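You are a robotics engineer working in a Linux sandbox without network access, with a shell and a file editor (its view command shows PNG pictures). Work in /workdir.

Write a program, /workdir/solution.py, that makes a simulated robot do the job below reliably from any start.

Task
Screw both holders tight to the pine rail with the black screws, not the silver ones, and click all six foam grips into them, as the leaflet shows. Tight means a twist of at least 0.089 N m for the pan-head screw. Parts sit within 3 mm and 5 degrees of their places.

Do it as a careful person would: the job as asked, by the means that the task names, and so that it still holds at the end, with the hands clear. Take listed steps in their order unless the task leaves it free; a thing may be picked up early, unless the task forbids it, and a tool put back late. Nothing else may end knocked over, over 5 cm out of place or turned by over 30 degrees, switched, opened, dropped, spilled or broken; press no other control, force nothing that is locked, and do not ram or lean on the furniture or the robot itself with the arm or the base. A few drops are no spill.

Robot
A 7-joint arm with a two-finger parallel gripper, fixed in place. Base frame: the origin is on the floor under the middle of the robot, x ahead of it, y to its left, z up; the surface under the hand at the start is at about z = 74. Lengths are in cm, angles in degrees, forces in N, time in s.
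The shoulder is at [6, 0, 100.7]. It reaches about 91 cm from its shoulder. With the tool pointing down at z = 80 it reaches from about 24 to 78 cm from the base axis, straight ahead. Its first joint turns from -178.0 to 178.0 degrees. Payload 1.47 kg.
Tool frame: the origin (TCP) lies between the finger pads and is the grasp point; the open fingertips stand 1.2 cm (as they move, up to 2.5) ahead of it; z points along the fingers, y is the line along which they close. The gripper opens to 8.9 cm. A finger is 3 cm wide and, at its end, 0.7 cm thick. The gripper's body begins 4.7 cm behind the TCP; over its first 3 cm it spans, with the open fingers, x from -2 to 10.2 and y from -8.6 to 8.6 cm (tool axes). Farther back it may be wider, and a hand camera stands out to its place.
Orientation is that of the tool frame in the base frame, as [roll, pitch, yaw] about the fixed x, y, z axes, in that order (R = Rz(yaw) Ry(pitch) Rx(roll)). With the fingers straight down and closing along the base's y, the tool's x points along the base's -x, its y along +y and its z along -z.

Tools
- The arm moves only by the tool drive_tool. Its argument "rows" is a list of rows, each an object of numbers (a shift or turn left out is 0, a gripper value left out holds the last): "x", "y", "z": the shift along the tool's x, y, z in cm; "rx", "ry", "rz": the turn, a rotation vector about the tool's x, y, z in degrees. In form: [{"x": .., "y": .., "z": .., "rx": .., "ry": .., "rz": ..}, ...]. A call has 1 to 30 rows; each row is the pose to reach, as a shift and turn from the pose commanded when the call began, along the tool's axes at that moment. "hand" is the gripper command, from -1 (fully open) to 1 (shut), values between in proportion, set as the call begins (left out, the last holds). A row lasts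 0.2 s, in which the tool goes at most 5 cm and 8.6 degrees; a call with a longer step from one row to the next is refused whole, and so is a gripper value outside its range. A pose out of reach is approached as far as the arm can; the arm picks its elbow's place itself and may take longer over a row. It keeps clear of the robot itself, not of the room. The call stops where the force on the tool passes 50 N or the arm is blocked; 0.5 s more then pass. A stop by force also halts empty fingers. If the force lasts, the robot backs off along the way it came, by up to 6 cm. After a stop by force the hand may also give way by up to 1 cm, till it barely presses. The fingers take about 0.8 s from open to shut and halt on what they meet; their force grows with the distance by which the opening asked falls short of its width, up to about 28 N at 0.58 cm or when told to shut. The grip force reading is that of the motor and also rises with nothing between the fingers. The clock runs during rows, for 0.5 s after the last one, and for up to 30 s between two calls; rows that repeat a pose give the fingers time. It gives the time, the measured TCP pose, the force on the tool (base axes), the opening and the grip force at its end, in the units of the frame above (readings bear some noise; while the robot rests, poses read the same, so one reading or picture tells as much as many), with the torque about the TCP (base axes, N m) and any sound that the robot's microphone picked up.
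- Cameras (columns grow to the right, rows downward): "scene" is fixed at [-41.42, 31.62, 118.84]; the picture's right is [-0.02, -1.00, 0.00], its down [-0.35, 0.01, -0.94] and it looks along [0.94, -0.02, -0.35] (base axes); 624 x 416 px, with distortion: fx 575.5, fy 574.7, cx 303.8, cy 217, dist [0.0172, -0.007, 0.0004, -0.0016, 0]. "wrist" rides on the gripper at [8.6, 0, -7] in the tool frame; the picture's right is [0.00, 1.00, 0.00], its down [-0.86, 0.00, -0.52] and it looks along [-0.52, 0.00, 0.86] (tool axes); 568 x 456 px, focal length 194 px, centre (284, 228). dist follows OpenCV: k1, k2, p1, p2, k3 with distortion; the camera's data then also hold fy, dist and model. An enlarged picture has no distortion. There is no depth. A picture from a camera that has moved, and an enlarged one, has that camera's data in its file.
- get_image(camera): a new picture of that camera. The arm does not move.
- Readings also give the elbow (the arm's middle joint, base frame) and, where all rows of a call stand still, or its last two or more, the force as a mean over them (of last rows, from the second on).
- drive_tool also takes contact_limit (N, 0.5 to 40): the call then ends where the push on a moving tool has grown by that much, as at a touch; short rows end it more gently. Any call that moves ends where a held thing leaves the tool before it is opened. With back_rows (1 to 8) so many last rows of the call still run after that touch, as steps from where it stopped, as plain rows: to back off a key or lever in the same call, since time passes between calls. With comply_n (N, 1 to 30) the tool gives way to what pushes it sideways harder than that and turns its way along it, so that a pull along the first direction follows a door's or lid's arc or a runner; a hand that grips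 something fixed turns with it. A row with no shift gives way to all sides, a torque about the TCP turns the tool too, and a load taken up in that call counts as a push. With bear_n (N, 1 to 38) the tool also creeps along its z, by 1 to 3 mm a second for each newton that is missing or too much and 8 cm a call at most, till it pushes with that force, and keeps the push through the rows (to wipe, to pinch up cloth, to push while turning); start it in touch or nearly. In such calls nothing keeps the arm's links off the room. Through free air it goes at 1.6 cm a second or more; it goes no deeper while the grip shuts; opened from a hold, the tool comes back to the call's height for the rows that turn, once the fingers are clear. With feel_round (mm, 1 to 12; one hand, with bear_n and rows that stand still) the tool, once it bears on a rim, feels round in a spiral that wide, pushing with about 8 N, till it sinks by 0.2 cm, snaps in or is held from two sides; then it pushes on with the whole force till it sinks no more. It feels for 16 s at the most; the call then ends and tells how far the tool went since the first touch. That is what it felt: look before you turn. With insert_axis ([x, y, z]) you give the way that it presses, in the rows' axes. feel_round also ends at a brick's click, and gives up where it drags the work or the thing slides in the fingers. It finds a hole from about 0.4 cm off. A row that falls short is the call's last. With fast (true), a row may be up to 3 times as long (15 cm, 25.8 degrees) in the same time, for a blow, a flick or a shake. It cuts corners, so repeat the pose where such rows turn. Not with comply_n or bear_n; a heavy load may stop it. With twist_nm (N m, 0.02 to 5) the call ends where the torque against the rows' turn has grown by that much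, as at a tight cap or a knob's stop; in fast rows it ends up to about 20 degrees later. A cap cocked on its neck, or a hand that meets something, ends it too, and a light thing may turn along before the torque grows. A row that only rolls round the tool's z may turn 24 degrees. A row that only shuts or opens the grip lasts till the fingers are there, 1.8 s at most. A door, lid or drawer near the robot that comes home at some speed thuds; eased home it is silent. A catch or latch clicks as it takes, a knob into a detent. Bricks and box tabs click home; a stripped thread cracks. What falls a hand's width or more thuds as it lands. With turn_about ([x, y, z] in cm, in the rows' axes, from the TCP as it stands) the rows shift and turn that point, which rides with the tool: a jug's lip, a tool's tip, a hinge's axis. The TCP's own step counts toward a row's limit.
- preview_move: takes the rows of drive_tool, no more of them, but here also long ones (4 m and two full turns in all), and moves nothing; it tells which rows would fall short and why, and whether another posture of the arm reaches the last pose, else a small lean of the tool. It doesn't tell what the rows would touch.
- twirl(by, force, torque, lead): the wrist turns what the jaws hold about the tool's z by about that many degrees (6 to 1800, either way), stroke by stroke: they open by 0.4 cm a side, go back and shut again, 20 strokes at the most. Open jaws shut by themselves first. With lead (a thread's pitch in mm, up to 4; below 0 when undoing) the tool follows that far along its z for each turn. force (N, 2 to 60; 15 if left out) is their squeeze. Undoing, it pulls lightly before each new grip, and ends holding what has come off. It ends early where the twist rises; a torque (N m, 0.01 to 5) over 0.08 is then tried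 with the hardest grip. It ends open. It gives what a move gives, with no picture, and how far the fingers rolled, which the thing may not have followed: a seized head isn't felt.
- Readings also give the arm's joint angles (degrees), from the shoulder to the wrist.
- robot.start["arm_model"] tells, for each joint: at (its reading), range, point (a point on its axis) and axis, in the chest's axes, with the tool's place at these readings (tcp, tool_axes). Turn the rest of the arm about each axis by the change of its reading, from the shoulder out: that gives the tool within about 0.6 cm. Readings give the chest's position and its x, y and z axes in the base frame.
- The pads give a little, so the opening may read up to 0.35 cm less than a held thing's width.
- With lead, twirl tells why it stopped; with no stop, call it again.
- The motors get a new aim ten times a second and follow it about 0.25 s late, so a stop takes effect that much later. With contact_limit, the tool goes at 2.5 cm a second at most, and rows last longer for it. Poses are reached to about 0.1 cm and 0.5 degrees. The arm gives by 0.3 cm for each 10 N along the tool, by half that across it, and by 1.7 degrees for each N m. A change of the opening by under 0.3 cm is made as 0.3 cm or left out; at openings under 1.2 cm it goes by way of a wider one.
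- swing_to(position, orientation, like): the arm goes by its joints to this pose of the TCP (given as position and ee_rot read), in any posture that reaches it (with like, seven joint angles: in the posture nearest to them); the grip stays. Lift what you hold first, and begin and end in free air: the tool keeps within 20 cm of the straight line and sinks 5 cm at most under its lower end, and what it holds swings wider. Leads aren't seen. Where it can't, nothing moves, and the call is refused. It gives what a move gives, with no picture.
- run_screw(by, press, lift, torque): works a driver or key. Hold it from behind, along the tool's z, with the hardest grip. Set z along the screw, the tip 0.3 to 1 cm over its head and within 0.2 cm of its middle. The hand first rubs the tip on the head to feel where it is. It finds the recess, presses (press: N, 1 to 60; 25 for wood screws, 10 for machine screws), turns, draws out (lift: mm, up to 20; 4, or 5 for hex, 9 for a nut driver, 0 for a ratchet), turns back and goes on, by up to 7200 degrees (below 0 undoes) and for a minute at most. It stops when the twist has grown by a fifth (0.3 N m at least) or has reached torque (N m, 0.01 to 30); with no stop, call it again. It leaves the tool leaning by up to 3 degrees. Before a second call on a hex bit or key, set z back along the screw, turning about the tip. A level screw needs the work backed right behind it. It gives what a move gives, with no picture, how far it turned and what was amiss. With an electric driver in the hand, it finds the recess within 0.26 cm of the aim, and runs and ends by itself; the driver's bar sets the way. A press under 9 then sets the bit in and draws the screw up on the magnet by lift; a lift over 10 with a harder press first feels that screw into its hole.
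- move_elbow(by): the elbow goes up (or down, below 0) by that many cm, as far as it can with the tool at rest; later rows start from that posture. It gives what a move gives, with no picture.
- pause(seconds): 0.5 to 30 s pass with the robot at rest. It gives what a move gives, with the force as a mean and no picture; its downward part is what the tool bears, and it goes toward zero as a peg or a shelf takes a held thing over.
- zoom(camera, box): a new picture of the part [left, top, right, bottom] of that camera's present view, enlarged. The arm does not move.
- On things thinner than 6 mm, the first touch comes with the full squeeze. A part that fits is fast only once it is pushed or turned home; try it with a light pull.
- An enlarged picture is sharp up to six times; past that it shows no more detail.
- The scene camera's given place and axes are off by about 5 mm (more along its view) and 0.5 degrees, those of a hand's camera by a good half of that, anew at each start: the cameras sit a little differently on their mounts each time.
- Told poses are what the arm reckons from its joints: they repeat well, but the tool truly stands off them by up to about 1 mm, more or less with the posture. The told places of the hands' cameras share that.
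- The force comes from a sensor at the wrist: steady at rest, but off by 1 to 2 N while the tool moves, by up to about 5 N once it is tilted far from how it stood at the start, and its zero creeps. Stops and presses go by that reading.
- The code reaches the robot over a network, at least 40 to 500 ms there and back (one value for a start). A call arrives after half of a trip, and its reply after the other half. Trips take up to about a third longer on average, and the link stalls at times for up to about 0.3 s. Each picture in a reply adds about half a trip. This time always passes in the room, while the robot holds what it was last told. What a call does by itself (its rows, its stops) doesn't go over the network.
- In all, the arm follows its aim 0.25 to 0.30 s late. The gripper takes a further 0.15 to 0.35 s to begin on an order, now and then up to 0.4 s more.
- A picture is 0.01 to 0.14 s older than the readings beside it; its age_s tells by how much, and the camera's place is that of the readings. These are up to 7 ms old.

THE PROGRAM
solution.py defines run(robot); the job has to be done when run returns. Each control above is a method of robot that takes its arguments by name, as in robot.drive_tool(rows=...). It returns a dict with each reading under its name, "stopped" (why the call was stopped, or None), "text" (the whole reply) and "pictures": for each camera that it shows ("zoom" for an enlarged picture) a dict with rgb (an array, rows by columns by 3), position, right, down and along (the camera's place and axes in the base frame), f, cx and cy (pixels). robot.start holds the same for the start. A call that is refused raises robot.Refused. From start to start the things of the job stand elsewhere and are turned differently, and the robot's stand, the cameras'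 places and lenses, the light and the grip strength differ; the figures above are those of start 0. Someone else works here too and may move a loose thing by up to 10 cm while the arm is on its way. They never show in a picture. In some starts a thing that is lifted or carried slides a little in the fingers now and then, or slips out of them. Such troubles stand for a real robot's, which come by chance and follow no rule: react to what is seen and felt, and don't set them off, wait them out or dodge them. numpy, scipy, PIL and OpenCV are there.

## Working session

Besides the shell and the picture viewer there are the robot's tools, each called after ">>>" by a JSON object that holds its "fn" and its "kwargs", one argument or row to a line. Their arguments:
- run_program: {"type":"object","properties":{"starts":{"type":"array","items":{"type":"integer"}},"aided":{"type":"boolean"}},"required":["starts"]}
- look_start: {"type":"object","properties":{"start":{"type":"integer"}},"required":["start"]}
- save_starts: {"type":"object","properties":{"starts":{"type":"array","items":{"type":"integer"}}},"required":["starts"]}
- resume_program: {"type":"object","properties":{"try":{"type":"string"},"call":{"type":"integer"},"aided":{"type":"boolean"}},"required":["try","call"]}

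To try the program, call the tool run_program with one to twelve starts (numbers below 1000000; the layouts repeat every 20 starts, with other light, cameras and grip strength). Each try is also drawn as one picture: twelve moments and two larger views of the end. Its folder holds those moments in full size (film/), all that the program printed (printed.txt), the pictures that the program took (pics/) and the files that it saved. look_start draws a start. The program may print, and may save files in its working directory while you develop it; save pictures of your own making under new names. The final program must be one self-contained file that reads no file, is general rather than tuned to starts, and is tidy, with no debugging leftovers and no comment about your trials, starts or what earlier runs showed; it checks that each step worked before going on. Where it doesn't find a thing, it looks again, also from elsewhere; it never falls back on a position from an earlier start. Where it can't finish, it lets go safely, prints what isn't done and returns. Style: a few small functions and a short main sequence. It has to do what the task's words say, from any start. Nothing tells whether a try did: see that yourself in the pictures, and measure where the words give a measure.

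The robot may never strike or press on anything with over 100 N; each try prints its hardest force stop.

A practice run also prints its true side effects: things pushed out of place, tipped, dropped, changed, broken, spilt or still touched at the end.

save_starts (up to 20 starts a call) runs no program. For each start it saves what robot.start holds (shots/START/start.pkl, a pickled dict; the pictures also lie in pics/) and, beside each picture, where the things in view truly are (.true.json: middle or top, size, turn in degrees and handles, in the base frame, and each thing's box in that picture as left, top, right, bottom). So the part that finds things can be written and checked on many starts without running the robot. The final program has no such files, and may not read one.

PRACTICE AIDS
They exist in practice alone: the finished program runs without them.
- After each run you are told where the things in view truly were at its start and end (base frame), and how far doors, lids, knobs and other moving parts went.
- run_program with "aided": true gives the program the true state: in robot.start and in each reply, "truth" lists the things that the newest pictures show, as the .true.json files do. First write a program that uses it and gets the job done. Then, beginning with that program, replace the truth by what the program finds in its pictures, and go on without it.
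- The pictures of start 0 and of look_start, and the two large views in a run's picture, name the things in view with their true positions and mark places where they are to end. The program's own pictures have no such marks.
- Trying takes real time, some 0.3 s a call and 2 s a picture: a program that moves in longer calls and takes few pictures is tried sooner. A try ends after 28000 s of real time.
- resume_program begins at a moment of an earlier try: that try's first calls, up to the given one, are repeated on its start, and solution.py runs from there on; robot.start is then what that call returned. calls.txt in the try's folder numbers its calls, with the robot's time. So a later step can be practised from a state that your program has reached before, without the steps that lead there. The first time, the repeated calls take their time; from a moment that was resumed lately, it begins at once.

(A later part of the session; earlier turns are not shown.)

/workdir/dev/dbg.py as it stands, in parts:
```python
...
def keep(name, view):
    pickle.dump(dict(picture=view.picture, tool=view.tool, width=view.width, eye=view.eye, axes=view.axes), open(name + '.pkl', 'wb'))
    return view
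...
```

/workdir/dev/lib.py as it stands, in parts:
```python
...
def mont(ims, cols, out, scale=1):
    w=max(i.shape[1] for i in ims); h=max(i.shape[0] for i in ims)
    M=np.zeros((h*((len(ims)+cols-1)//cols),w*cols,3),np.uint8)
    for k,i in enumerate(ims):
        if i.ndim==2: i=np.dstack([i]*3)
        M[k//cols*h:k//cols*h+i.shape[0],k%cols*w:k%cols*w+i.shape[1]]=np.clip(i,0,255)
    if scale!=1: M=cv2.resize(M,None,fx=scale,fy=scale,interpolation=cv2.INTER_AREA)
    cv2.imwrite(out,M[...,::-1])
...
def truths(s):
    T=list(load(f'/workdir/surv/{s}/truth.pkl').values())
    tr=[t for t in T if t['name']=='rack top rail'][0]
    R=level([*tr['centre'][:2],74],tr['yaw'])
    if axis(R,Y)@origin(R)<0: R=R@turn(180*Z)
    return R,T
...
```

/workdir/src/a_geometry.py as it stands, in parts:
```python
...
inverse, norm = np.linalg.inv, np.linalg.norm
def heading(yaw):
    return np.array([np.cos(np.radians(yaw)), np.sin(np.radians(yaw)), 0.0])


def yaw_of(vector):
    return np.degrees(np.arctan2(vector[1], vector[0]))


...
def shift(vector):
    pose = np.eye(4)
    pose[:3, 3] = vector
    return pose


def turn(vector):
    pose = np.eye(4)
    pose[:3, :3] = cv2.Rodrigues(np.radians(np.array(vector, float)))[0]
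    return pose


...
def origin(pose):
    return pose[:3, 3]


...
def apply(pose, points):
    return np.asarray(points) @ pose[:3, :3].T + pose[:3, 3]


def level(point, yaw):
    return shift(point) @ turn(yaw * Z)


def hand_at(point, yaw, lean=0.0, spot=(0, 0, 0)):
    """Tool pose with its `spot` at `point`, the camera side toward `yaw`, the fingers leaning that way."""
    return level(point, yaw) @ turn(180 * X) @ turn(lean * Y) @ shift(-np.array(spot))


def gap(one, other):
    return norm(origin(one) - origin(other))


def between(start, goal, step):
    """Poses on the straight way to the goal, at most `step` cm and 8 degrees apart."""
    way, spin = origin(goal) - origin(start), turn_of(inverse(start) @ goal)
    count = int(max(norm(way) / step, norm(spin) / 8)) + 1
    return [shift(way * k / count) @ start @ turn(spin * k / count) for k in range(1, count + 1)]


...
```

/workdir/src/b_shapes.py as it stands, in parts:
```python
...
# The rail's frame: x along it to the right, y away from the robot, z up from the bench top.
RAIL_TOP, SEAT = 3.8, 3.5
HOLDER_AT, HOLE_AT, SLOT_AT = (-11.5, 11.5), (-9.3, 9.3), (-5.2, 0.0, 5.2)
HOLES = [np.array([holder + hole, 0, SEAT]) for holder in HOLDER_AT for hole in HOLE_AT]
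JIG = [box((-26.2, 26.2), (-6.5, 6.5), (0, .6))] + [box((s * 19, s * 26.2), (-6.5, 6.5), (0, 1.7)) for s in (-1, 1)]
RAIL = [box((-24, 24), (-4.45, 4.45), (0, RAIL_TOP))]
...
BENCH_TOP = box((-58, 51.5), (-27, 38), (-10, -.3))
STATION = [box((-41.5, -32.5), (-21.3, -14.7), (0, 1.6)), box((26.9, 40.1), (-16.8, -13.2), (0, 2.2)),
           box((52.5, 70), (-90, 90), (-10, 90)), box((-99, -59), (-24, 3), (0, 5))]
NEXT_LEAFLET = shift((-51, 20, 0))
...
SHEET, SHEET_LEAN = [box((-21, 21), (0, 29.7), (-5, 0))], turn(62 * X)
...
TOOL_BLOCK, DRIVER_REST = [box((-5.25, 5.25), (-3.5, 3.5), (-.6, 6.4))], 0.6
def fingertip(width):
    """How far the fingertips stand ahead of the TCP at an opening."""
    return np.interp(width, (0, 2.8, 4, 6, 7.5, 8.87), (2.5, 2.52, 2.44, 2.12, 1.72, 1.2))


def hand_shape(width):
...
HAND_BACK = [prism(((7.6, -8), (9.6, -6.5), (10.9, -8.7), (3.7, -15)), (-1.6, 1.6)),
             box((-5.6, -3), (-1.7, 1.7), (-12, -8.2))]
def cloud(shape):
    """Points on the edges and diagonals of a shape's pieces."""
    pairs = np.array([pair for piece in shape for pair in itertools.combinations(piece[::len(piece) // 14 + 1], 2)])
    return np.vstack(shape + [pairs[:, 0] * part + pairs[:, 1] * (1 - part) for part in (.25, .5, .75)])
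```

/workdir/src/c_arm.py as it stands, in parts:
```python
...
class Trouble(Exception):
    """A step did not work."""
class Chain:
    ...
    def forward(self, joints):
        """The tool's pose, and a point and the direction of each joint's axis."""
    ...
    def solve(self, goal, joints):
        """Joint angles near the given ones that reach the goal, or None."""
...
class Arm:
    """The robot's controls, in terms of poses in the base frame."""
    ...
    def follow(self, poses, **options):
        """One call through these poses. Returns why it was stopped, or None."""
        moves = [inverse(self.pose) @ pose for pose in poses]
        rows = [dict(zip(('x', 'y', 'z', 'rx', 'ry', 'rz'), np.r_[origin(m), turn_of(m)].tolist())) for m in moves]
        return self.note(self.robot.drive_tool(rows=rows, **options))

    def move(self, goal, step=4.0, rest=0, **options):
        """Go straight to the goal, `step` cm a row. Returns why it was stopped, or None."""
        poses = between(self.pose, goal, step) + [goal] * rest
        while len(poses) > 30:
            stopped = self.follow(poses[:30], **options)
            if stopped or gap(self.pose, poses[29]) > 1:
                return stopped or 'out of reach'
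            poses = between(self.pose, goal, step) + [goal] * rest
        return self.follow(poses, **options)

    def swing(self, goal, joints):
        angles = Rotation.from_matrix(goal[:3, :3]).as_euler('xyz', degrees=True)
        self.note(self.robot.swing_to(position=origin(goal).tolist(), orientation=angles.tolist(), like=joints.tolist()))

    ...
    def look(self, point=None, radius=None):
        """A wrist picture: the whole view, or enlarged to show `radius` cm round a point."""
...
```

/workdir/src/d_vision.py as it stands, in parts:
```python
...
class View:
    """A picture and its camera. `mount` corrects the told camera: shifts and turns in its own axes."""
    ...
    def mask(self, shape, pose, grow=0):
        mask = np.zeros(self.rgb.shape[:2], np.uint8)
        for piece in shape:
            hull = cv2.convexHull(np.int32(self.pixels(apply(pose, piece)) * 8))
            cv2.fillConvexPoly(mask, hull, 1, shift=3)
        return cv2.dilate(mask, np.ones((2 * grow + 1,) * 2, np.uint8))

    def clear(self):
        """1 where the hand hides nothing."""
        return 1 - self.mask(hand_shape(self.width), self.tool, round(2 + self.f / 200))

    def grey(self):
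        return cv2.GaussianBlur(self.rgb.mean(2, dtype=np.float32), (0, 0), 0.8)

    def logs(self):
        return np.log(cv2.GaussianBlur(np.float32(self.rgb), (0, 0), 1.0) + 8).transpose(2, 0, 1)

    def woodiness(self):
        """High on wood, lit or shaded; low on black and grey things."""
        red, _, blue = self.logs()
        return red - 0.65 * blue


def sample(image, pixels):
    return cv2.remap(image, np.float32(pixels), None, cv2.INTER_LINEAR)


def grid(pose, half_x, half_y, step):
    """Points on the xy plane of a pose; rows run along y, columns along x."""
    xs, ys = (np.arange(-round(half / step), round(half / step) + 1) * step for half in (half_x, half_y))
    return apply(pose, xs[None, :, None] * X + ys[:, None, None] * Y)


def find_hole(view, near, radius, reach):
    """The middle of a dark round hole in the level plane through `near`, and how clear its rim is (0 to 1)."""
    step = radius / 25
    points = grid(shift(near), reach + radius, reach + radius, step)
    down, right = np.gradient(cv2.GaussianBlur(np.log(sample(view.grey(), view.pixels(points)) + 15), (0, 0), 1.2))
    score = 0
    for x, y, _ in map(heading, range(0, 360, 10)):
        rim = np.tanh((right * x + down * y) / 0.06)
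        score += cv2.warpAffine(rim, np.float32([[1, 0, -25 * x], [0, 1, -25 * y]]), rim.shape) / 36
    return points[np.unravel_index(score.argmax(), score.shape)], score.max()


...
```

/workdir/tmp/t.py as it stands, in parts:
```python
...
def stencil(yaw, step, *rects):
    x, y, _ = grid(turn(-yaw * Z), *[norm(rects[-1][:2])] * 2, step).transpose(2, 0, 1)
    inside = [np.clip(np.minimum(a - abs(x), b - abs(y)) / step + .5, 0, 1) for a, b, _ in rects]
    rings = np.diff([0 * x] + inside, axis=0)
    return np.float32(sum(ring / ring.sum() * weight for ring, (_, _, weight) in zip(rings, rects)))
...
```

```bash
cd /workdir && python - <<'EOF'
s=open('src/d_vision.py').read()
s=s.replace('''        return red - 0.65 * blue
''','''        return red - 0.65 * blue

    def warmth(self):
        """Higher on wood than on paper."""
        red, _, blue = self.logs()
        return red - blue

    def dullness(self):
        """Low on orange things only."""
        red, green, _ = self.logs()
        return np.minimum(green - red, -0.3)
''')
s=s.replace('''def find_hole''','''def stencil(yaw, step, frames):
    """A filter of nested rectangles, each given as half its length, half its width and the weight of its mean."""
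    x, y, _ = grid(turn(-yaw * Z), *[norm(frames[-1][:2])] * 2, step).transpose(2, 0, 1)
    insides = [np.clip(np.minimum(a - abs(x), b - abs(y)) / step + 0.5, 0, 1) for a, b, _ in frames]
    rings = np.diff([0 * x] + insides, axis=0)
    return np.float32(sum(ring / ring.sum() * weight for ring, (_, _, weight) in zip(rings, frames)))


def find_jig(view):
    """The rail's frame, from the dark jig round the light rail, and how well that matches."""
    points = grid(shift([*view.eye[:2], BENCH_HEIGHT + 2]), 70, 70, 0.5)
    pixels = view.pixels(points)
    seen = sample(view.clear(), pixels)
    dark = cv2.morphologyEx(np.log(sample(view.grey(), pixels) + 8) * seen, cv2.MORPH_BLACKHAT, np.ones((11, 11)))
    dark = np.where(seen, np.minimum(dark / 0.6, 1), 0.5)
    frames = (22.5, 3.5, -1), (24.2, 4.7, 0), (26.2, 6.3, 1), (27.2, 7.5, 0), (29, 9, -0.5)
    scores = np.array([cv2.filter2D(dark, -1, stencil(yaw, 0.5, frames)) for yaw in range(180)])
    yaw, row, column = np.unravel_index(scores.argmax(), scores.shape)
    middle = points[row, column] - 2 * Z
    return level(middle, yaw if heading(yaw + 90) @ middle > 0 else yaw + 180), scores.max()


def find_hole''')
open('src/d_vision.py','w').write(s)
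s=open('src/b_shapes.py').read()
s=s.replace("RAIL_TOP, SEAT = 3.8, 3.5","BENCH_HEIGHT, RAIL_TOP, SEAT = 74.0, 3.8, 3.5")
open('src/b_shapes.py','w').write(s)
EOF
cat > src/e_space.py <<'EOF'
# ---------------------------------------------------------------- free space


class Space:
    """Tells where the hand can be among `things`, at one opening and with a load (points in the tool frame)."""

    def __init__(self, chain, things, width, load=np.zeros((0, 3))):
        pieces = [(piece, pose) for shape, pose in things for piece in shape]
        self.frames = np.array([inverse(pose @ shift((piece.min(0) + piece.max(0)) / 2)) for piece, pose in pieces])
        self.halves = np.array([np.ptp(piece, axis=0) / 2 for piece, _ in pieces])
        self.chain, self.hand = chain, np.vstack([cloud(hand_shape(width) + HAND_BACK), load])
        self.margins = 0.15 + 0.07 * np.maximum(fingertip(width) - self.hand[:, 2], 0)

    def distances(self, points, boxes=slice(None)):
        frames = self.frames[boxes]
        return (abs(frames[:, :3, :3] @ points.T + frames[:, :3, 3:]) - self.halves[boxes, :, None]).max(1)

    def room(self, pose):
        """What the hand has to spare at a pose."""
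        near = self.distances(apply(pose, [-6 * Z]))[:, 0] < 16
        return (self.distances(apply(pose, self.hand), near) - self.margins).min(initial=3)

    def links_clear(self, joints):
        pose, points, _ = self.chain.forward(joints)
        bends = [points[3], points[5], points[6], apply(pose, -19 * Z)]
        return self.distances(np.vstack([np.linspace(*link, 7) for link in zip(bends, bends[1:])])).min() > 5.5

    def posture(self, pose, spare=0.0, headroom=0.0):
        """Joint angles for a free pose from which the hand can also rise by `headroom`, or None."""
        joints = self.chain.posture(pose) if self.room(pose) > spare else None
        if joints is None or self.chain.solve(raised(pose, headroom), joints) is None or not self.links_clear(joints):
            return None
        return joints

    def allows(self, pose, spare=0.0, headroom=6.0):
        return self.posture(pose, spare, headroom) is not None

    def route(self, start, first, goal, last):
        """The lowest free way from one posture to another, as poses from above the start to above the goal."""
        count = int(max(gap(start, goal) / 3, abs(last - first).max() / 8)) + 2
        parts = np.linspace(0, 1, count)
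        postures = [first + (last - first) * part for part in parts]
        turns = [self.chain.forward(joints)[0] for joints in postures]
        inward = Z - 0.7 * heading(yaw_of(origin(start) + origin(goal)))
        for height, bow in ((0, 0), (7, 0), (11, 0), (15, 0), (19, 0), (11, 7), (15, 8), (19, 10), (11, 20), (22, 22)):
            ends = [np.maximum(origin(pose), (-999, -999, BENCH_HEIGHT + height)) for pose in (start, goal)]
            points = [ends[0] + (ends[1] - ends[0]) * k + bow * inward * (1 - (2 * k - 1) ** 4) for k in parts]
            poses = [shift(point - origin(pose)) @ pose for point, pose in zip(points, turns)]
            if all(self.room(pose) > 0.8 for pose in poses[1:-1]):
                solved = (self.chain.solve(pose, joints) for pose, joints in zip(poses[::3], postures[::3]))
                if all(joints is not None and self.links_clear(joints) for joints in solved):
                    return [shift(ends[0] - origin(start)) @ start, *poses[1:-1], shift(ends[1] - origin(goal)) @ goal]
        raise Trouble('the arm finds no free way')


EOF
python - <<'EOF'
s=open('/workdir/src/a_geometry.py').read()
s=s.replace('''def hand_at''','''def raised(pose, height):
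    return shift(height * Z) @ pose


def hand_at''')
open('/workdir/src/a_geometry.py','w').write(s)
s=open('/workdir/src/c_arm.py').read()
a=s.index('    def move('); b=s.index('    def swing(')
s=s[:a]+'''    def move(self, *goals, step=4.0, rest=0, **options):
        """Go straight from goal to goal, `step` cm a row. Returns why it was stopped, or None."""
        poses = [pose for leg in zip((self.pose, *goals), goals) for pose in between(*leg, step)] + [goals[-1]] * rest
        for first in range(0, len(poses), 30):
            stopped = self.follow(poses[first:first + 30], **options)
            if stopped or gap(self.pose, poses[first:first + 30][-1]) > 1.5:
                return stopped or 'the arm fell short'
        return None

'''+s[b:]
open('/workdir/src/c_arm.py','w').write(s)
EOF
cat > src/g_bench.py <<'EOF'
# ---------------------------------------------------------------- the bench


class Bench:
    """What is known of the workplace, and how the arm gets round it."""

    def __init__(self, arm):
        self.arm, self.rail, self.holes = arm, None, []
        self.leaflet = self.stand = self.held = self.grasp = None
        self.parts, self.fitted = [], []

    def fixtures(self):
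        things = [(JIG + RAIL + STATION, self.rail), (SHEET, self.rail @ NEXT_LEAFLET @ SHEET_LEAN)]
        things += [(shape, pose) for shape, pose in ((SHEET, self.leaflet), (TOOL_BLOCK, self.stand)) if pose is not None]
        return things + [(part.kind.shape, part.pose) for part in self.fitted]

    def space(self, width=None, without=None):
        things = self.fixtures() + [([BENCH_TOP], self.rail)]
        things += [(part.kind.shape, part.pose) for part in self.parts if part not in (self.held, without)]
        if self.stand is None:
            things.append(([BENCH_TOP], raised(self.rail, 27)))
        load = apply(inverse(self.grasp), cloud(self.held.kind.shape)) if self.held else np.zeros((0, 3))
        return Space(self.arm.chain, things, self.arm.width if width is None else width, load)

    def travel(self, *goals):
        """Go round all things to the first of the goals that is free."""
        arm, space = self.arm, self.space()
        for goal in goals:
            joints = space.posture(goal)
            if joints is not None:
                break
        else:
            raise Trouble('the hand has no room')
        route = space.route(arm.pose, arm.joints, goal, joints)
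        for leg in (route[:1], route[1:], [goal]):
            if len(leg) > 1 or not np.allclose(leg[0], arm.pose, atol=0.03):
                stopped = arm.move(*leg, step=3.5)
                if stopped:
                    raise Trouble(stopped)
        DEBUG('travel', arm, goal, joints)

    def find_rail(self):
        arm = self.arm
        shoulder, height = arm.chain.points[0] * (1, 1, 0), BENCH_HEIGHT + 38
        arm.move(raised(arm.pose, max(height - arm.pose[2, 3], 0)))
        bearing = yaw_of(origin(arm.pose) - shoulder)
        for yaw in bearing + np.array([-10, -45, 25, -80, 60]):
            pose = hand_at(shoulder + 45 * heading(yaw) + height * Z, yaw, 15)
            arm.swing(pose, arm.chain.posture(pose))
            rail, match = find_jig(arm.look())
            if match > 0.45:
                arm.move(rail @ hand_at((0, -8, 35), 90, 15))
                self.rail, match = find_jig(arm.look())
                if match > 0.45 and self.sight_holes(range(4), 1.6):
                    return
        raise Trouble('the rail is not in sight')

    def sight_holes(self, numbers, reach):
        """For each of these holes of the rail that is clearly seen: its number, the view and its place."""
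        sights = []
        for number in numbers:
            near = apply(self.rail, HOLES[number])
            view = self.arm.look(near, 2.5)
            point, clearness = find_hole(view, near, 0.275, reach)
            DEBUG('hole', number, point - near, clearness)
            if clearness > 0.6:
                sights.append((number, view, view.pixels(point)))
        return sights

    def overview(self):
        """Pictures of the whole bench from above."""
        views = []
        for y, xs in ((-13, (36, 17, -2, -22, -43)), (12, (-43, -22, -2, 17, 36))):
            for x in xs:
                point = apply(self.rail, (x, y, 0))
                self.travel(*self.viewpoints(point, 41))
                views.append(self.arm.look(point, 21))
        return views

    def viewpoints(self, point, distance):
        """Tool poses that show a point well clear of the fingers, from as nearly above as may be."""
        bearing = yaw_of(point - self.arm.chain.points[0])
        return [hand_at(point, bearing + aside, lean, (8.6 - 0.19 * far, 0, 0.98 * far - 7))
                for lean in (11, 22, 33, 44, 55) for far in (distance, distance + 6, distance + 14) for aside in (0, -35, 35)]


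EOF
cat >> dev/dbg.py <<'EOF'
def DEBUG(tag, *a):
    if tag == 'travel':
        arm, goal, q = a
        if abs(arm.joints - q).max() > 30 or gap(arm.pose, goal) > .4: print('  travel off', round(gap(arm.pose, goal), 2), arm.joints.round(), q.round())
    elif tag not in QUIET: print(' ', tag, *[np.round(x, 2) if isinstance(x, (float, np.floating)) else x for x in a])
QUIET = ['hole']
EOF
cat > tmp/e5.py <<'EOF'
def run(robot):
    a = Arm(robot); b = Bench(a)
    b.find_rail()
    for k, v in enumerate(b.overview()): keep(f'over{k}', v)
    pickle.dump(b.rail, open('rail.pkl', 'wb'))
    keep('wide', a.look())
    b.travel(b.rail @ hand_at((0, -8, 35), 90, 15))
    b.stand = b.rail @ shift([40, 0, 0]); b.leaflet = b.rail @ shift([0, 10, 0]) @ SHEET_LEAN
    n = 0
    for x, y, z, yaw, lean, holes in [(0, -8, 24, 90, 15, (0, 1, 2, 3)), (-14.1, 0, 13, 180, 0, (0,)), (4.5, 0, 13, 180, 0, (1, 2)), (8, 0, 12, 180, 40, (1, 2)), (-4.5, 0, 13, 0, 0, (1, 2)), (-8, 0, 12, 0, 40, (1, 2)), (14.1, 0, 13, 0, 0, (3,))]:
        b.travel(b.rail @ hand_at((x, y, z), yaw, lean))
        for k, v, px in b.sight_holes(holes, 1.6): keep(f'cal{n:02d}_{k}', v); n += 1
EOF
cat src/*.py dev/dbg.py tmp/e5.py > solution.py
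```

```text
(no output)
```

>>> {"fn": "run_program", "kwargs": {
  "starts": [16],
  "aided": true
}}

```text
start 16: the program ran to its end; ended at 75 s after 68 calls; force stops 0; side effects: none; picture: runs/018_start16/film.png
truly, at the start (base frame, cm): three-slot holder middle [40.9, 15.6, 77.0], turned 0.0 degrees; three-slot holder middle [54.6, -0.4, 77.0], turned 160.0 degrees; foam grip middle [35.7, 28.6, 75.3], turned 13.0 degrees; foam grip middle [36.8, 59.0, 75.3], turned -72.0 degrees; foam grip middle [38.0, 49.3, 75.3], turned 11.0 degrees; foam grip middle [45.0, 52.2, 75.3], turned 22.0 degrees; foam grip middle [55.3, 46.2, 75.3], turned -53.0 degrees; foam grip middle [18.6, 50.7, 75.3], turned 53.0 degrees; pan-head screw middle [69.9, -19.2, 74.3], turned -89.0 degrees; pan-head screw middle [87.0, -8.8, 74.3], turned -64.0 degrees; pan-head screw middle [64.0, -12.2, 74.3], turned -39.0 degrees; rack top rail middle [59.6, 21.0, 75.9], turned -45.0 degrees; screw block middle [72.7, -13.3, 75.1], turned -45.0 degrees; leaflet middle [79.9, 30.9, 87.3], turned -49.0 degrees; boxed screw middle [21.4, 32.4, 74.7], turned 85.0 degrees
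truly, at the end (base frame, cm): three-slot holder middle [40.9, 15.6, 77.0], turned 0.0 degrees; three-slot holder middle [54.6, -0.4, 77.0], turned 160.0 degrees; foam grip middle [35.7, 28.6, 75.3], turned 13.0 degrees; foam grip middle [36.8, 59.0, 75.3], turned -72.0 degrees; foam grip middle [38.0, 49.3, 75.3], turned 11.0 degrees; foam grip middle [45.0, 52.2, 75.3], turned 22.0 degrees; foam grip middle [55.3, 46.2, 75.3], turned -53.0 degrees; foam grip middle [18.6, 50.7, 75.3], turned 53.0 degrees; pan-head screw middle [69.9, -19.2, 74.3], turned -89.0 degrees; pan-head screw middle [69.6, -2.7, 74.3], turned -18.0 degrees; pan-head screw middle [87.0, -8.8, 74.3], turned -64.0 degrees; pan-head screw middle [64.0, -12.2, 74.3], turned -39.0 degrees; rack top rail middle [59.6, 21.0, 75.9], turned -45.0 degrees; leaflet middle [79.9, 30.9, 87.3], turned -49.0 degrees; way bar (green end pushed in: it drives in; red: o middle [93.5, -1.1, 84.8], slid to 0.5 (shut -0.5, open 0.5); electric cross screwdriver middle [93.6, -0.6, 89.9], turned -13.0 degrees
truly, parts that move: way bar (green end pushed in: it drives in; red: o slides from -5 (shut) to 5 (open) mm: 5 at the start, 5 to 5 on the way, 5 at the end; electric cross screwdriver shaft turns from 0 (shut) to 360 (open) degrees: 0 at the start, 0 to 0 on the way, 0 at the end
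  travel off 0.08 [ 40. -34.  24. 132.  16.  70. -14.] [ 72. -31.  -0. 132.  -0.  67.  -0.]
```

>>> {"fn": "run_program", "kwargs": {
  "starts": [0,6,8,9,11,13,17,19],
  "aided": true
}}

```text
start 0: the program crashed; ended at 53 s after 54 calls; force stops 0; side effects: none; picture: runs/019_start0/film.png
truly, at the start (base frame, cm): three-slot holder middle [35.6, 22.0, 77.0], turned -33.0 degrees; three-slot holder middle [53.5, 1.1, 77.0], turned -88.0 degrees; foam grip middle [34.1, 44.5, 75.3], turned 52.0 degrees; foam grip middle [30.5, 54.1, 75.3], turned -176.0 degrees; foam grip middle [20.9, 54.9, 75.3], turned 51.0 degrees; foam grip middle [57.0, 49.4, 75.3], turned -62.0 degrees; foam grip middle [48.2, 50.4, 75.3], turned 104.0 degrees; foam grip middle [37.4, 50.3, 75.3], turned 106.0 degrees; pan-head screw middle [72.2, -6.0, 74.3], turned 178.0 degrees; boxed screw middle [23.3, 34.3, 74.7], turned -147.0 degrees; rack top rail middle [59.6, 21.0, 75.9], turned -45.0 degrees; boxed screw middle [21.4, 32.4, 74.7], turned 85.0 degrees; screw carton middle [20.7, 34.4, 74.8], turned -41.0 degrees; boxed screw middle [20.2, 36.6, 74.7], turned -88.0 degrees; boxed screw middle [18.5, 34.9, 74.7], turned -102.0 degrees
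truly, at the end (base frame, cm): three-slot holder middle [35.6, 22.0, 77.0], turned -33.0 degrees; three-slot holder middle [53.5, 1.1, 77.0], turned -88.0 degrees; foam grip middle [34.1, 44.5, 75.3], turned 52.0 degrees; foam grip middle [30.5, 54.1, 75.3], turned -176.0 degrees; foam grip middle [20.9, 54.9, 75.3], turned 51.0 degrees; foam grip middle [57.0, 49.4, 75.3], turned -62.0 degrees; foam grip middle [48.2, 50.4, 75.3], turned 104.0 degrees; foam grip middle [37.4, 50.3, 75.3], turned 106.0 degrees; pan-head screw middle [76.5, -9.3, 74.3], turned -127.0 degrees; pan-head screw middle [72.6, -2.2, 74.3], turned -126.0 degrees; pan-head screw middle [72.2, -6.0, 74.3], turned 178.0 degrees; rack top rail middle [59.6, 21.0, 75.9], turned -45.0 degrees; leaflet middle [81.9, 37.1, 87.3], turned -36.0 degrees; screw block middle [72.7, -13.3, 75.1], turned -45.0 degrees; electric cross screwdriver middle [89.0, -6.3, 89.9], turned -16.0 degrees; way bar (green end pushed in: it drives in; red: o middle [88.8, -6.7, 84.8], slid to 0.5 (shut -0.5, open 0.5)
truly, parts that move: way bar (green end pushed in: it drives in; red: o slides from -5 (shut) to 5 (open) mm: 5 at the start, 5 to 5 on the way, 5 at the end; electric cross screwdriver shaft turns from 0 (shut) to 360 (open) degrees: 0 at the start, 0 to 0 on the way, 0 at the end
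Traceback (most recent call last):
  File "solution.py", line 597, in run
    b.travel(b.rail @ hand_at((x, y, z), yaw, lean))
    ~~~~~~~~^^^^^^^^^^^^^^^^^^^^^^^^^^^^^^^^^^^^^^^^
  File "solution.py", line 502, in travel
    raise Trouble('the hand has no room')
<run_path>.Trouble: the hand has no room

start 6: the program ran to its end; ended at 71 s after 68 calls; force stops 0; side effects: none; picture: runs/019_start6/film.png
truly, at the start (base frame, cm): three-slot holder middle [27.6, 30.6, 77.0], turned -43.0 degrees; three-slot holder middle [48.3, 11.6, 77.0], turned -43.0 degrees; foam grip middle [24.7, 71.6, 75.3], turned -5.0 degrees; foam grip middle [29.8, 53.8, 75.3], turned -174.0 degrees; foam grip middle [19.0, 50.4, 75.3], turned -108.0 degrees; foam grip middle [58.3, 63.3, 75.3], turned -128.0 degrees; foam grip middle [5.4, 46.3, 75.3], turned -19.0 degrees; foam grip middle [39.9, 27.2, 75.3], turned -47.0 degrees; pan-head screw middle [59.4, 1.4, 74.3], turned -158.0 degrees; pan-head screw middle [35.7, 10.6, 74.3], turned -31.0 degrees; pan-head screw middle [42.3, 5.8, 74.3], turned 113.0 degrees; boxed screw middle [13.1, 43.7, 74.7], turned -88.0 degrees; boxed screw middle [11.4, 42.0, 74.7], turned -102.0 degrees; boxed screw middle [16.2, 41.4, 74.7], turned -147.0 degrees; screw carton middle [13.6, 41.5, 74.8], turned -41.0 degrees; boxed screw middle [14.3, 39.4, 74.7], turned 85.0 degrees
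truly, at the end (base frame, cm): three-slot holder middle [27.6, 30.6, 77.0], turned -43.0 degrees; three-slot holder middle [48.3, 11.6, 77.0], turned -43.0 degrees; foam grip middle [24.7, 71.6, 75.3], turned -5.0 degrees; foam grip middle [29.8, 53.8, 75.3], turned -174.0 degrees; foam grip middle [19.0, 50.4, 75.3], turned -108.0 degrees; foam grip middle [58.3, 63.3, 75.3], turned -128.0 degrees; foam grip middle [5.4, 46.3, 75.3], turned -19.0 degrees; foam grip middle [39.9, 27.2, 75.3], turned -47.0 degrees; pan-head screw middle [59.4, 1.4, 74.3], turned -158.0 degrees; pan-head screw middle [35.7, 10.6, 74.3], turned -31.0 degrees; pan-head screw middle [42.3, 5.8, 74.3], turned 113.0 degrees; pan-head screw middle [56.1, -1.5, 74.3], turned 146.0 degrees; rack top rail middle [52.5, 28.1, 75.9], turned -45.0 degrees; way bar (green end pushed in: it drives in; red: o middle [77.1, 1.9, 84.8], slid to 0.5 (shut -0.5, open 0.5); electric cross screwdriver middle [77.5, 2.2, 89.9], turned -49.0 degrees; electric cross screwdriver shaft middle [77.5, 2.2, 79.5], turned to 0.0 degrees (shut 0.0, open 360.0)
truly, parts that move: way bar (green end pushed in: it drives in; red: o slides from -5 (shut) to 5 (open) mm: 5 at the start, 5 to 5 on the way, 5 at the end; electric cross screwdriver shaft turns from 0 (shut) to 360 (open) degrees: 0 at the start, 0 to 0 on the way, 0 at the end
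  travel off 0.11 [ 30.  10. -40.  95.   7.  67.  -5.] [-6.  8.  0. 95.  0. 67.  0.]
  travel off 0.07 [ 39. -21. -27. 122. -11.  66.   9.] [  7. -18.   0. 123.   0.  65.   0.]
  travel off 0.02 [ 70.  23. -38. 110.  18.  53.  68.] [ 35.  18.   0. 110.  -0.  52.  80.]
  travel off 0.04 [100.  35. -53. 112. -16.  51. 106.] [ 60.  24.  -7. 109. -43.  61. 124.]
  travel off 0.04 [ 44.  34. -34.  93.  21.  60.  50.] [17. 29.  0. 93. -0. 57. 62.]

start 8: the program ran to its end; ended at 80 s after 68 calls; force stops 0; side effects: none; picture: runs/019_start8/film.png
truly, at the start (base frame, cm): three-slot holder middle [41.2, 12.7, 77.0], turned 91.0 degrees; three-slot holder middle [43.6, -21.0, 77.0], turned -96.0 degrees; foam grip middle [56.5, 29.7, 75.3], turned 43.0 degrees; foam grip middle [47.0, 39.9, 75.3], turned -109.0 degrees; foam grip middle [55.4, 36.4, 75.3], turned -12.0 degrees; foam grip middle [64.8, 38.7, 75.3], turned -175.0 degrees; foam grip middle [68.2, 29.0, 75.3], turned -33.0 degrees; foam grip middle [66.7, -6.1, 75.3], turned 9.0 degrees; boxed screw middle [38.0, 27.8, 74.7], turned 40.0 degrees; boxed screw middle [37.8, 31.6, 74.7], turned -147.0 degrees; screw carton middle [39.0, 29.7, 74.8], turned -86.0 degrees; boxed screw middle [40.7, 27.8, 74.7], turned 168.0 degrees; boxed screw middle [40.2, 31.7, 74.7], turned -133.0 degrees
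truly, at the end (base frame, cm): three-slot holder middle [41.2, 12.7, 77.0], turned 91.0 degrees; three-slot holder middle [43.6, -21.0, 77.0], turned -96.0 degrees; foam grip middle [56.5, 29.7, 75.3], turned 43.0 degrees; foam grip middle [47.0, 39.9, 75.3], turned -109.0 degrees; foam grip middle [55.4, 36.4, 75.3], turned -12.0 degrees; foam grip middle [64.8, 38.7, 75.3], turned -175.0 degrees; foam grip middle [68.2, 29.0, 75.3], turned -33.0 degrees; foam grip middle [66.7, -6.1, 75.3], turned 9.0 degrees; pan-head screw middle [54.9, -34.7, 74.3], turned -111.0 degrees; pan-head screw middle [49.1, -20.4, 74.3], turned 156.0 degrees; rack top rail middle [57.0, -7.3, 75.9], turned -90.0 degrees; electric cross screwdriver middle [57.6, -42.8, 89.9], turned -66.0 degrees; electric cross screwdriver shaft middle [57.7, -42.8, 79.5], turned to 0.0 degrees (shut 0.0, open 360.0); tool block middle [57.7, -42.8, 77.5], turned -66.0 degrees; screw block middle [42.0, -40.8, 75.1], turned -90.0 degrees; leaflet middle [84.0, -1.4, 87.3], turned -92.0 degrees
truly, parts that move: way bar (green end pushed in: it drives in; red: o slides from -5 (shut) to 5 (open) mm: 5 at the start, 5 to 5 on the way, 5 at the end; electric cross screwdriver shaft turns from 0 (shut) to 360 (open) degrees: 0 at the start, 0 to 0 on the way, 0 at the end
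  travel off 0.1 [ -1.  -5. -46. 108.  -4.  64.   3.] [-49.  -4.   0. 108.  -0.  64.   0.]
  travel off 0.15 [  1. -32. -26. 130. -16.  69.  14.] [-33. -28.   0. 131.  -0.  66.   0.]
  travel off 0.05 [ 33.  18. -40. 115.  15.  52.  76.] [ -3.  14.  -0. 116.   0.  50.  87.]
  travel off 0.18 [ 60.  34. -51. 112. -16.  56. 113.] [ 21.  23.  -7. 110. -40.  65. 128.]
  travel off 0.09 [ 10.  27. -38. 104.  20.  56.  54.] [-23.  22.   0. 105.   0.  53.  67.]

start 9: the program ran to its end; ended at 90 s after 70 calls; force stops 0; side effects: none; picture: runs/019_start9/film.png
truly, at the start (base frame, cm): three-slot holder middle [21.8, 35.4, 77.0], turned 120.0 degrees; three-slot holder middle [53.0, 2.9, 77.0], turned -33.0 degrees; foam grip middle [18.8, 55.4, 75.3], turned -64.0 degrees; foam grip middle [19.3, 68.5, 75.3], turned 152.0 degrees; foam grip middle [27.0, 81.7, 75.3], turned -75.0 degrees; foam grip middle [31.5, 76.1, 75.3], turned -17.0 degrees; foam grip middle [12.9, 62.9, 75.3], turned -56.0 degrees; foam grip middle [8.2, 68.7, 75.3], turned 26.0 degrees; boxed screw middle [4.4, 56.2, 74.7], turned -102.0 degrees; boxed screw middle [7.2, 53.6, 74.7], turned 85.0 degrees; screw carton middle [6.6, 55.6, 74.8], turned -41.0 degrees; boxed screw middle [6.0, 57.9, 74.7], turned -88.0 degrees; boxed screw middle [9.1, 55.5, 74.7], turned -147.0 degrees; folded teal t-shirt middle [-11.7, 84.1, 77.1], turned -44.0 degrees; folded teal t-shirt middle [-11.8, 84.6, 75.0], turned -46.0 degrees
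truly, at the end (base frame, cm): three-slot holder middle [21.8, 35.4, 77.0], turned 120.0 degrees; three-slot holder middle [53.0, 2.9, 77.0], turned -33.0 degrees; foam grip middle [18.8, 55.4, 75.3], turned -64.0 degrees; foam grip middle [19.3, 68.5, 75.3], turned 152.0 degrees; foam grip middle [27.0, 81.7, 75.3], turned -75.0 degrees; foam grip middle [31.5, 76.1, 75.3], turned -17.0 degrees; foam grip middle [12.9, 62.9, 75.3], turned -56.0 degrees; foam grip middle [8.2, 68.7, 75.3], turned 26.0 degrees; pan-head screw middle [60.2, 36.6, 74.8], turned 28.0 degrees; pan-head screw middle [43.3, 27.8, 74.3], turned 177.0 degrees; pan-head screw middle [42.4, 21.6, 74.3], turned -77.0 degrees; rack top rail middle [45.5, 42.2, 75.9], turned -45.0 degrees; way bar (green end pushed in: it drives in; red: o middle [72.8, 19.7, 84.8], slid to 0.5 (shut -0.5, open 0.5); electric cross screwdriver middle [72.9, 20.1, 89.9], turned -22.0 degrees; tool block middle [73.0, 20.2, 77.5], turned -22.0 degrees; screw block middle [58.5, 7.9, 75.1], turned -45.0 degrees
truly, parts that move: way bar (green end pushed in: it drives in; red: o slides from -5 (shut) to 5 (open) mm: 5 at the start, 5 to 5 on the way, 5 at the end; electric cross screwdriver shaft turns from 0 (shut) to 360 (open) degrees: 0 at the start, 0 to 0 on the way, 0 at the end
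  travel off 0.11 [ 43.  -7. -33. 110.  -5.  65.   4.] [  7.  -6.  -0. 111.  -0.  64.  -0.]

start 11: the program crashed; ended at 67 s after 51 calls; force stops 0; side effects: none; picture: runs/019_start11/film.png
truly, at the start (base frame, cm): three-slot holder middle [40.9, 25.6, 77.0], turned -42.0 degrees; three-slot holder middle [55.7, 7.4, 77.0], turned 6.0 degrees; foam grip middle [37.7, 60.2, 75.3], turned -104.0 degrees; foam grip middle [42.3, 53.2, 75.3], turned -104.0 degrees; foam grip middle [37.4, 43.4, 75.3], turned -120.0 degrees; foam grip middle [40.2, 33.2, 75.3], turned -133.0 degrees; foam grip middle [40.4, 15.8, 75.3], turned 116.0 degrees; foam grip middle [68.1, 34.2, 75.3], turned 105.0 degrees; pan-head screw middle [60.8, -5.7, 74.3], turned 150.0 degrees; pan-head screw middle [70.5, -14.2, 74.3], turned -16.0 degrees; pan-head screw middle [64.9, -9.3, 74.3], turned -159.0 degrees; pan-head screw middle [65.9, 12.1, 74.7], turned -107.0 degrees; boxed screw middle [24.9, 35.9, 74.7], turned 85.0 degrees; boxed screw middle [26.8, 37.8, 74.7], turned -147.0 degrees; boxed screw middle [23.7, 40.2, 74.7], turned -88.0 degrees; boxed screw middle [22.0, 38.5, 74.7], turned -102.0 degrees
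truly, at the end (base frame, cm): three-slot holder middle [40.9, 25.6, 77.0], turned -42.0 degrees; three-slot holder middle [55.7, 7.4, 77.0], turned 6.0 degrees; foam grip middle [37.7, 60.2, 75.3], turned -104.0 degrees; foam grip middle [42.3, 53.2, 75.3], turned -104.0 degrees; foam grip middle [37.4, 43.4, 75.3], turned -120.0 degrees; foam grip middle [40.2, 33.2, 75.3], turned -133.0 degrees; foam grip middle [40.4, 15.8, 75.3], turned 116.0 degrees; foam grip middle [68.1, 34.2, 75.3], turned 105.0 degrees; pan-head screw middle [60.8, -5.7, 74.3], turned 150.0 degrees; pan-head screw middle [70.5, -14.2, 74.3], turned -16.0 degrees; pan-head screw middle [64.9, -9.3, 74.3], turned -159.0 degrees; pan-head screw middle [65.9, 12.1, 74.7], turned -107.0 degrees; rack top rail middle [63.1, 24.5, 75.9], turned -45.0 degrees; leaflet middle [76.8, 47.9, 87.3], turned -39.0 degrees; screw block middle [76.2, -9.8, 75.1], turned -45.0 degrees; electric cross screwdriver middle [91.5, -6.2, 89.9], turned -20.0 degrees
truly, parts that move: way bar (green end pushed in: it drives in; red: o slides from -5 (shut) to 5 (open) mm: 5 at the start, 5 to 5 on the way, 5 at the end; electric cross screwdriver shaft turns from 0 (shut) to 360 (open) degrees: 0 at the start, 0 to 0 on the way, 0 at the end
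  travel off 0.09 [  6.  41. -31.  50.  21.  82.  -8.] [-8. 39. -0. 49. -0. 81. -0.]
Traceback (most recent call last):
  File "solution.py", line 597, in run
    b.travel(b.rail @ hand_at((x, y, z), yaw, lean))
    ~~~~~~~~^^^^^^^^^^^^^^^^^^^^^^^^^^^^^^^^^^^^^^^^
  File "solution.py", line 502, in travel
    raise Trouble('the hand has no room')
<run_path>.Trouble: the hand has no room

start 13: the program ran to its end; ended at 74 s after 68 calls; force stops 0; side effects: none; picture: runs/019_start13/film.png
truly, at the start (base frame, cm): three-slot holder middle [26.0, 39.5, 77.0], turned 177.0 degrees; three-slot holder middle [41.1, 19.5, 77.0], turned 101.0 degrees; foam grip middle [9.6, 56.8, 75.3], turned 31.0 degrees; foam grip middle [33.7, 57.4, 75.3], turned -130.0 degrees; foam grip middle [29.4, 61.0, 75.3], turned -49.0 degrees; foam grip middle [37.5, 63.9, 75.3], turned 177.0 degrees; foam grip middle [54.7, 46.4, 75.3], turned -59.0 degrees; foam grip middle [26.3, 71.8, 75.3], turned -48.0 degrees; pan-head screw middle [54.3, 12.2, 74.3], turned 115.0 degrees; boxed screw middle [14.3, 46.5, 74.7], turned 85.0 degrees; boxed screw middle [16.2, 48.4, 74.7], turned -147.0 degrees; screw carton middle [13.6, 48.6, 74.8], turned -41.0 degrees; boxed screw middle [11.4, 49.1, 74.7], turned -102.0 degrees; boxed screw middle [13.1, 50.8, 74.7], turned -88.0 degrees; rack top rail middle [52.5, 35.1, 75.9], turned -45.0 degrees
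truly, at the end (base frame, cm): three-slot holder middle [26.0, 39.5, 77.0], turned 177.0 degrees; three-slot holder middle [41.1, 19.5, 77.0], turned 101.0 degrees; foam grip middle [9.6, 56.8, 75.3], turned 31.0 degrees; foam grip middle [33.7, 57.4, 75.3], turned -130.0 degrees; foam grip middle [29.4, 61.0, 75.3], turned -49.0 degrees; foam grip middle [37.5, 63.9, 75.3], turned 177.0 degrees; foam grip middle [54.7, 46.4, 75.3], turned -59.0 degrees; foam grip middle [26.3, 71.8, 75.3], turned -48.0 degrees; pan-head screw middle [54.3, 12.2, 74.3], turned 115.0 degrees; pan-head screw middle [63.0, 10.0, 74.3], turned 55.0 degrees; rack top rail middle [52.5, 35.1, 75.9], turned -45.0 degrees; electric cross screwdriver middle [85.9, 15.9, 89.9], turned -77.0 degrees; tool block middle [86.1, 15.9, 77.5], turned -77.0 degrees; screw block middle [65.6, 0.8, 75.1], turned -45.0 degrees; leaflet middle [73.0, 52.1, 87.3], turned -56.0 degrees
truly, parts that move: way bar (green end pushed in: it drives in; red: o slides from -5 (shut) to 5 (open) mm: 5 at the start, 5 to 5 on the way, 5 at the end; electric cross screwdriver shaft turns from 0 (shut) to 360 (open) degrees: 0 at the start, 0 to 0 on the way, 0 at the end

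start 17: the program ran to its end; ended at 105 s after 69 calls; force stops 0; side effects: none; picture: runs/019_start17/film.png
truly, at the start (base frame, cm): three-slot holder middle [36.3, -19.9, 77.0], turned 0.0 degrees; three-slot holder middle [15.0, -39.3, 77.0], turned -115.0 degrees; foam grip middle [52.2, -13.8, 75.3], turned 99.0 degrees; foam grip middle [71.9, -18.2, 75.3], turned -14.0 degrees; foam grip middle [63.6, -11.6, 75.3], turned -158.0 degrees; foam grip middle [69.8, -31.7, 75.3], turned 135.0 degrees; foam grip middle [61.4, -32.9, 75.3], turned 89.0 degrees; foam grip middle [73.2, -27.2, 75.3], turned 167.0 degrees; pan-head screw middle [-6.7, -51.4, 74.3], turned 126.0 degrees; pan-head screw middle [0.9, -65.5, 74.3], turned 121.0 degrees; pan-head screw middle [15.5, -51.1, 74.3], turned 92.0 degrees; electric cross screwdriver middle [14.1, -79.1, 89.9], turned -114.0 degrees; screw block middle [0.8, -58.5, 75.1], turned -135.0 degrees; rack top rail middle [35.1, -45.5, 75.9], turned -135.0 degrees; way bar (green end pushed in: it drives in; red: o middle [13.7, -78.9, 84.8], slid to 0.5 (shut -0.5, open 0.5); electric cross screwdriver shaft middle [14.2, -79.1, 79.5], turned to 0.0 degrees (shut 0.0, open 360.0)
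truly, at the end (base frame, cm): three-slot holder middle [36.3, -19.9, 77.0], turned 0.0 degrees; three-slot holder middle [15.0, -39.3, 77.0], turned -115.0 degrees; foam grip middle [52.2, -13.8, 75.3], turned 99.0 degrees; foam grip middle [71.9, -18.2, 75.3], turned -14.0 degrees; foam grip middle [63.6, -11.6, 75.3], turned -158.0 degrees; foam grip middle [69.8, -31.7, 75.3], turned 135.0 degrees; foam grip middle [61.4, -32.9, 75.3], turned 89.0 degrees; foam grip middle [73.2, -27.2, 75.3], turned 167.0 degrees; pan-head screw middle [-6.7, -51.4, 74.3], turned 126.0 degrees; pan-head screw middle [0.9, -65.5, 74.3], turned 121.0 degrees; pan-head screw middle [15.5, -51.1, 74.3], turned 92.0 degrees; rack top rail middle [35.1, -45.5, 75.9], turned -135.0 degrees; way bar (green end pushed in: it drives in; red: o middle [13.7, -78.9, 84.8], slid to 0.5 (shut -0.5, open 0.5); electric cross screwdriver middle [14.1, -79.1, 89.9], turned -114.0 degrees; electric cross screwdriver shaft middle [14.2, -79.1, 79.5], turned to 0.0 degrees (shut 0.0, open 360.0); screw block middle [0.8, -58.5, 75.1], turned -135.0 degrees
truly, parts that move: way bar (green end pushed in: it drives in; red: o slides from -5 (shut) to 5 (open) mm: 5 at the start, 5 to 5 on the way, 5 at the end; electric cross screwdriver shaft turns from 0 (shut) to 360 (open) degrees: 0 at the start, 0 to 0 on the way, 0 at the end
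  travel off 0.05 [-45. -23.  31. 123.  14.  67. -12.] [ -8. -19.  -0. 123.   0.  65.  -0.]

start 19: the program ran to its end; ended at 82 s after 68 calls; force stops 0; side effects: none; picture: runs/019_start19/film.png
truly, at the start (base frame, cm): three-slot holder middle [44.6, 11.7, 77.0], turned -142.0 degrees; three-slot holder middle [53.8, 0.4, 77.0], turned 96.0 degrees; foam grip middle [22.8, 46.1, 75.3], turned -123.0 degrees; foam grip middle [49.0, 49.2, 75.3], turned -56.0 degrees; foam grip middle [31.6, 22.7, 75.3], turned 65.0 degrees; foam grip middle [22.9, 59.7, 75.3], turned -177.0 degrees; foam grip middle [57.9, 39.0, 75.3], turned 121.0 degrees; foam grip middle [29.1, 35.8, 75.3], turned -59.0 degrees; boxed screw middle [19.7, 37.8, 74.7], turned -147.0 degrees; boxed screw middle [16.6, 40.2, 74.7], turned -88.0 degrees; boxed screw middle [17.8, 35.9, 74.7], turned 85.0 degrees; screw carton middle [17.2, 38.0, 74.8], turned -41.0 degrees; boxed screw middle [15.0, 38.5, 74.7], turned -102.0 degrees; rack top rail middle [56.1, 24.5, 75.9], turned -45.0 degrees
truly, at the end (base frame, cm): three-slot holder middle [44.6, 11.7, 77.0], turned -142.0 degrees; three-slot holder middle [53.8, 0.4, 77.0], turned 96.0 degrees; foam grip middle [22.8, 46.1, 75.3], turned -123.0 degrees; foam grip middle [49.0, 49.2, 75.3], turned -56.0 degrees; foam grip middle [31.6, 22.7, 75.3], turned 65.0 degrees; foam grip middle [22.9, 59.7, 75.3], turned -177.0 degrees; foam grip middle [57.9, 39.0, 75.3], turned 121.0 degrees; foam grip middle [29.1, 35.8, 75.3], turned -59.0 degrees; rack top rail middle [56.1, 24.5, 75.9], turned -45.0 degrees; way bar (green end pushed in: it drives in; red: o middle [84.8, -0.4, 84.8], slid to 0.5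 (shut -0.5, open 0.5); electric cross screwdriver middle [85.0, -0.1, 89.9], turned -34.0 degrees; tool block middle [85.1, 0.0, 77.5], turned -34.0 degrees; screw block middle [69.2, -9.8, 75.1], turned -45.0 degrees; leaflet middle [76.9, 41.1, 87.3], turned -43.0 degrees
truly, parts that move: way bar (green end pushed in: it drives in; red: o slides from -5 (shut) to 5 (open) mm: 5 at the start, 5 to 5 on the way, 5 at the end; electric cross screwdriver shaft turns from 0 (shut) to 360 (open) degrees: 0 at the start, 0 to 0 on the way, 0 at the end
  travel off 0.15 [ 18.  18. -33.  83.  12.  70.  -7.] [-9. 16.  0. 84. -0. 69.  0.]
  travel off 0.11 [ 58.  24. -31. 106.  15.  54.  65.] [ 30.  21.  -0. 107.   0.  53.  75.]
  travel off 0.1 [ 90.  32. -49. 113. -22.  48. 107.] [ 55.  23.  -8. 111. -45.  58. 121.]
```

```bash
cd /workdir && mkdir -p s2 && for d in runs/018_start16 runs/019_*; do n=${d##*start}; mkdir -p s2/$n; cp $d/*.pkl s2/$n/; done; cat > tmp/t.py <<'EOF'
exec(open('dev/lib.py').read())
ims=[]
for s in (6,8,9,11):
    R,T=truths(s); rail=load(f's2/{s}/rail.pkl'); vs=[view(f's2/{s}/over{k}.pkl') for k in range(10)]
    pts=grid(rail@shift([-3,5.5,0]),55,32.5,.2)
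    for tone,hs in ((View.woodiness,(.4,)),(View.woodiness,(.3,2.4)),(View.warmth,(0,))):
        A=0;N=0
        for v in vs:
            ok=v.clear()&~v.mask(RAIL+STATION[:2],rail,2)
            t=tone(v); px=v.pixels(pts); wood=np.percentile(sample(t,px)[sample(ok,px)>0],65)
            d=np.min([np.clip((wood-sample(t,v.pixels(pts+h*Z)))/.6,0,1) for h in hs],0); w=np.min([sample(ok,v.pixels(pts+h*Z)) for h in hs],0)
            A=A+d*w; N=N+w
        ims.append((255*A/np.maximum(N,1))[::-1])
mont(ims,3,'tmp/a.png')
EOF
python tmp/t.py
```

```text
(no output)
```

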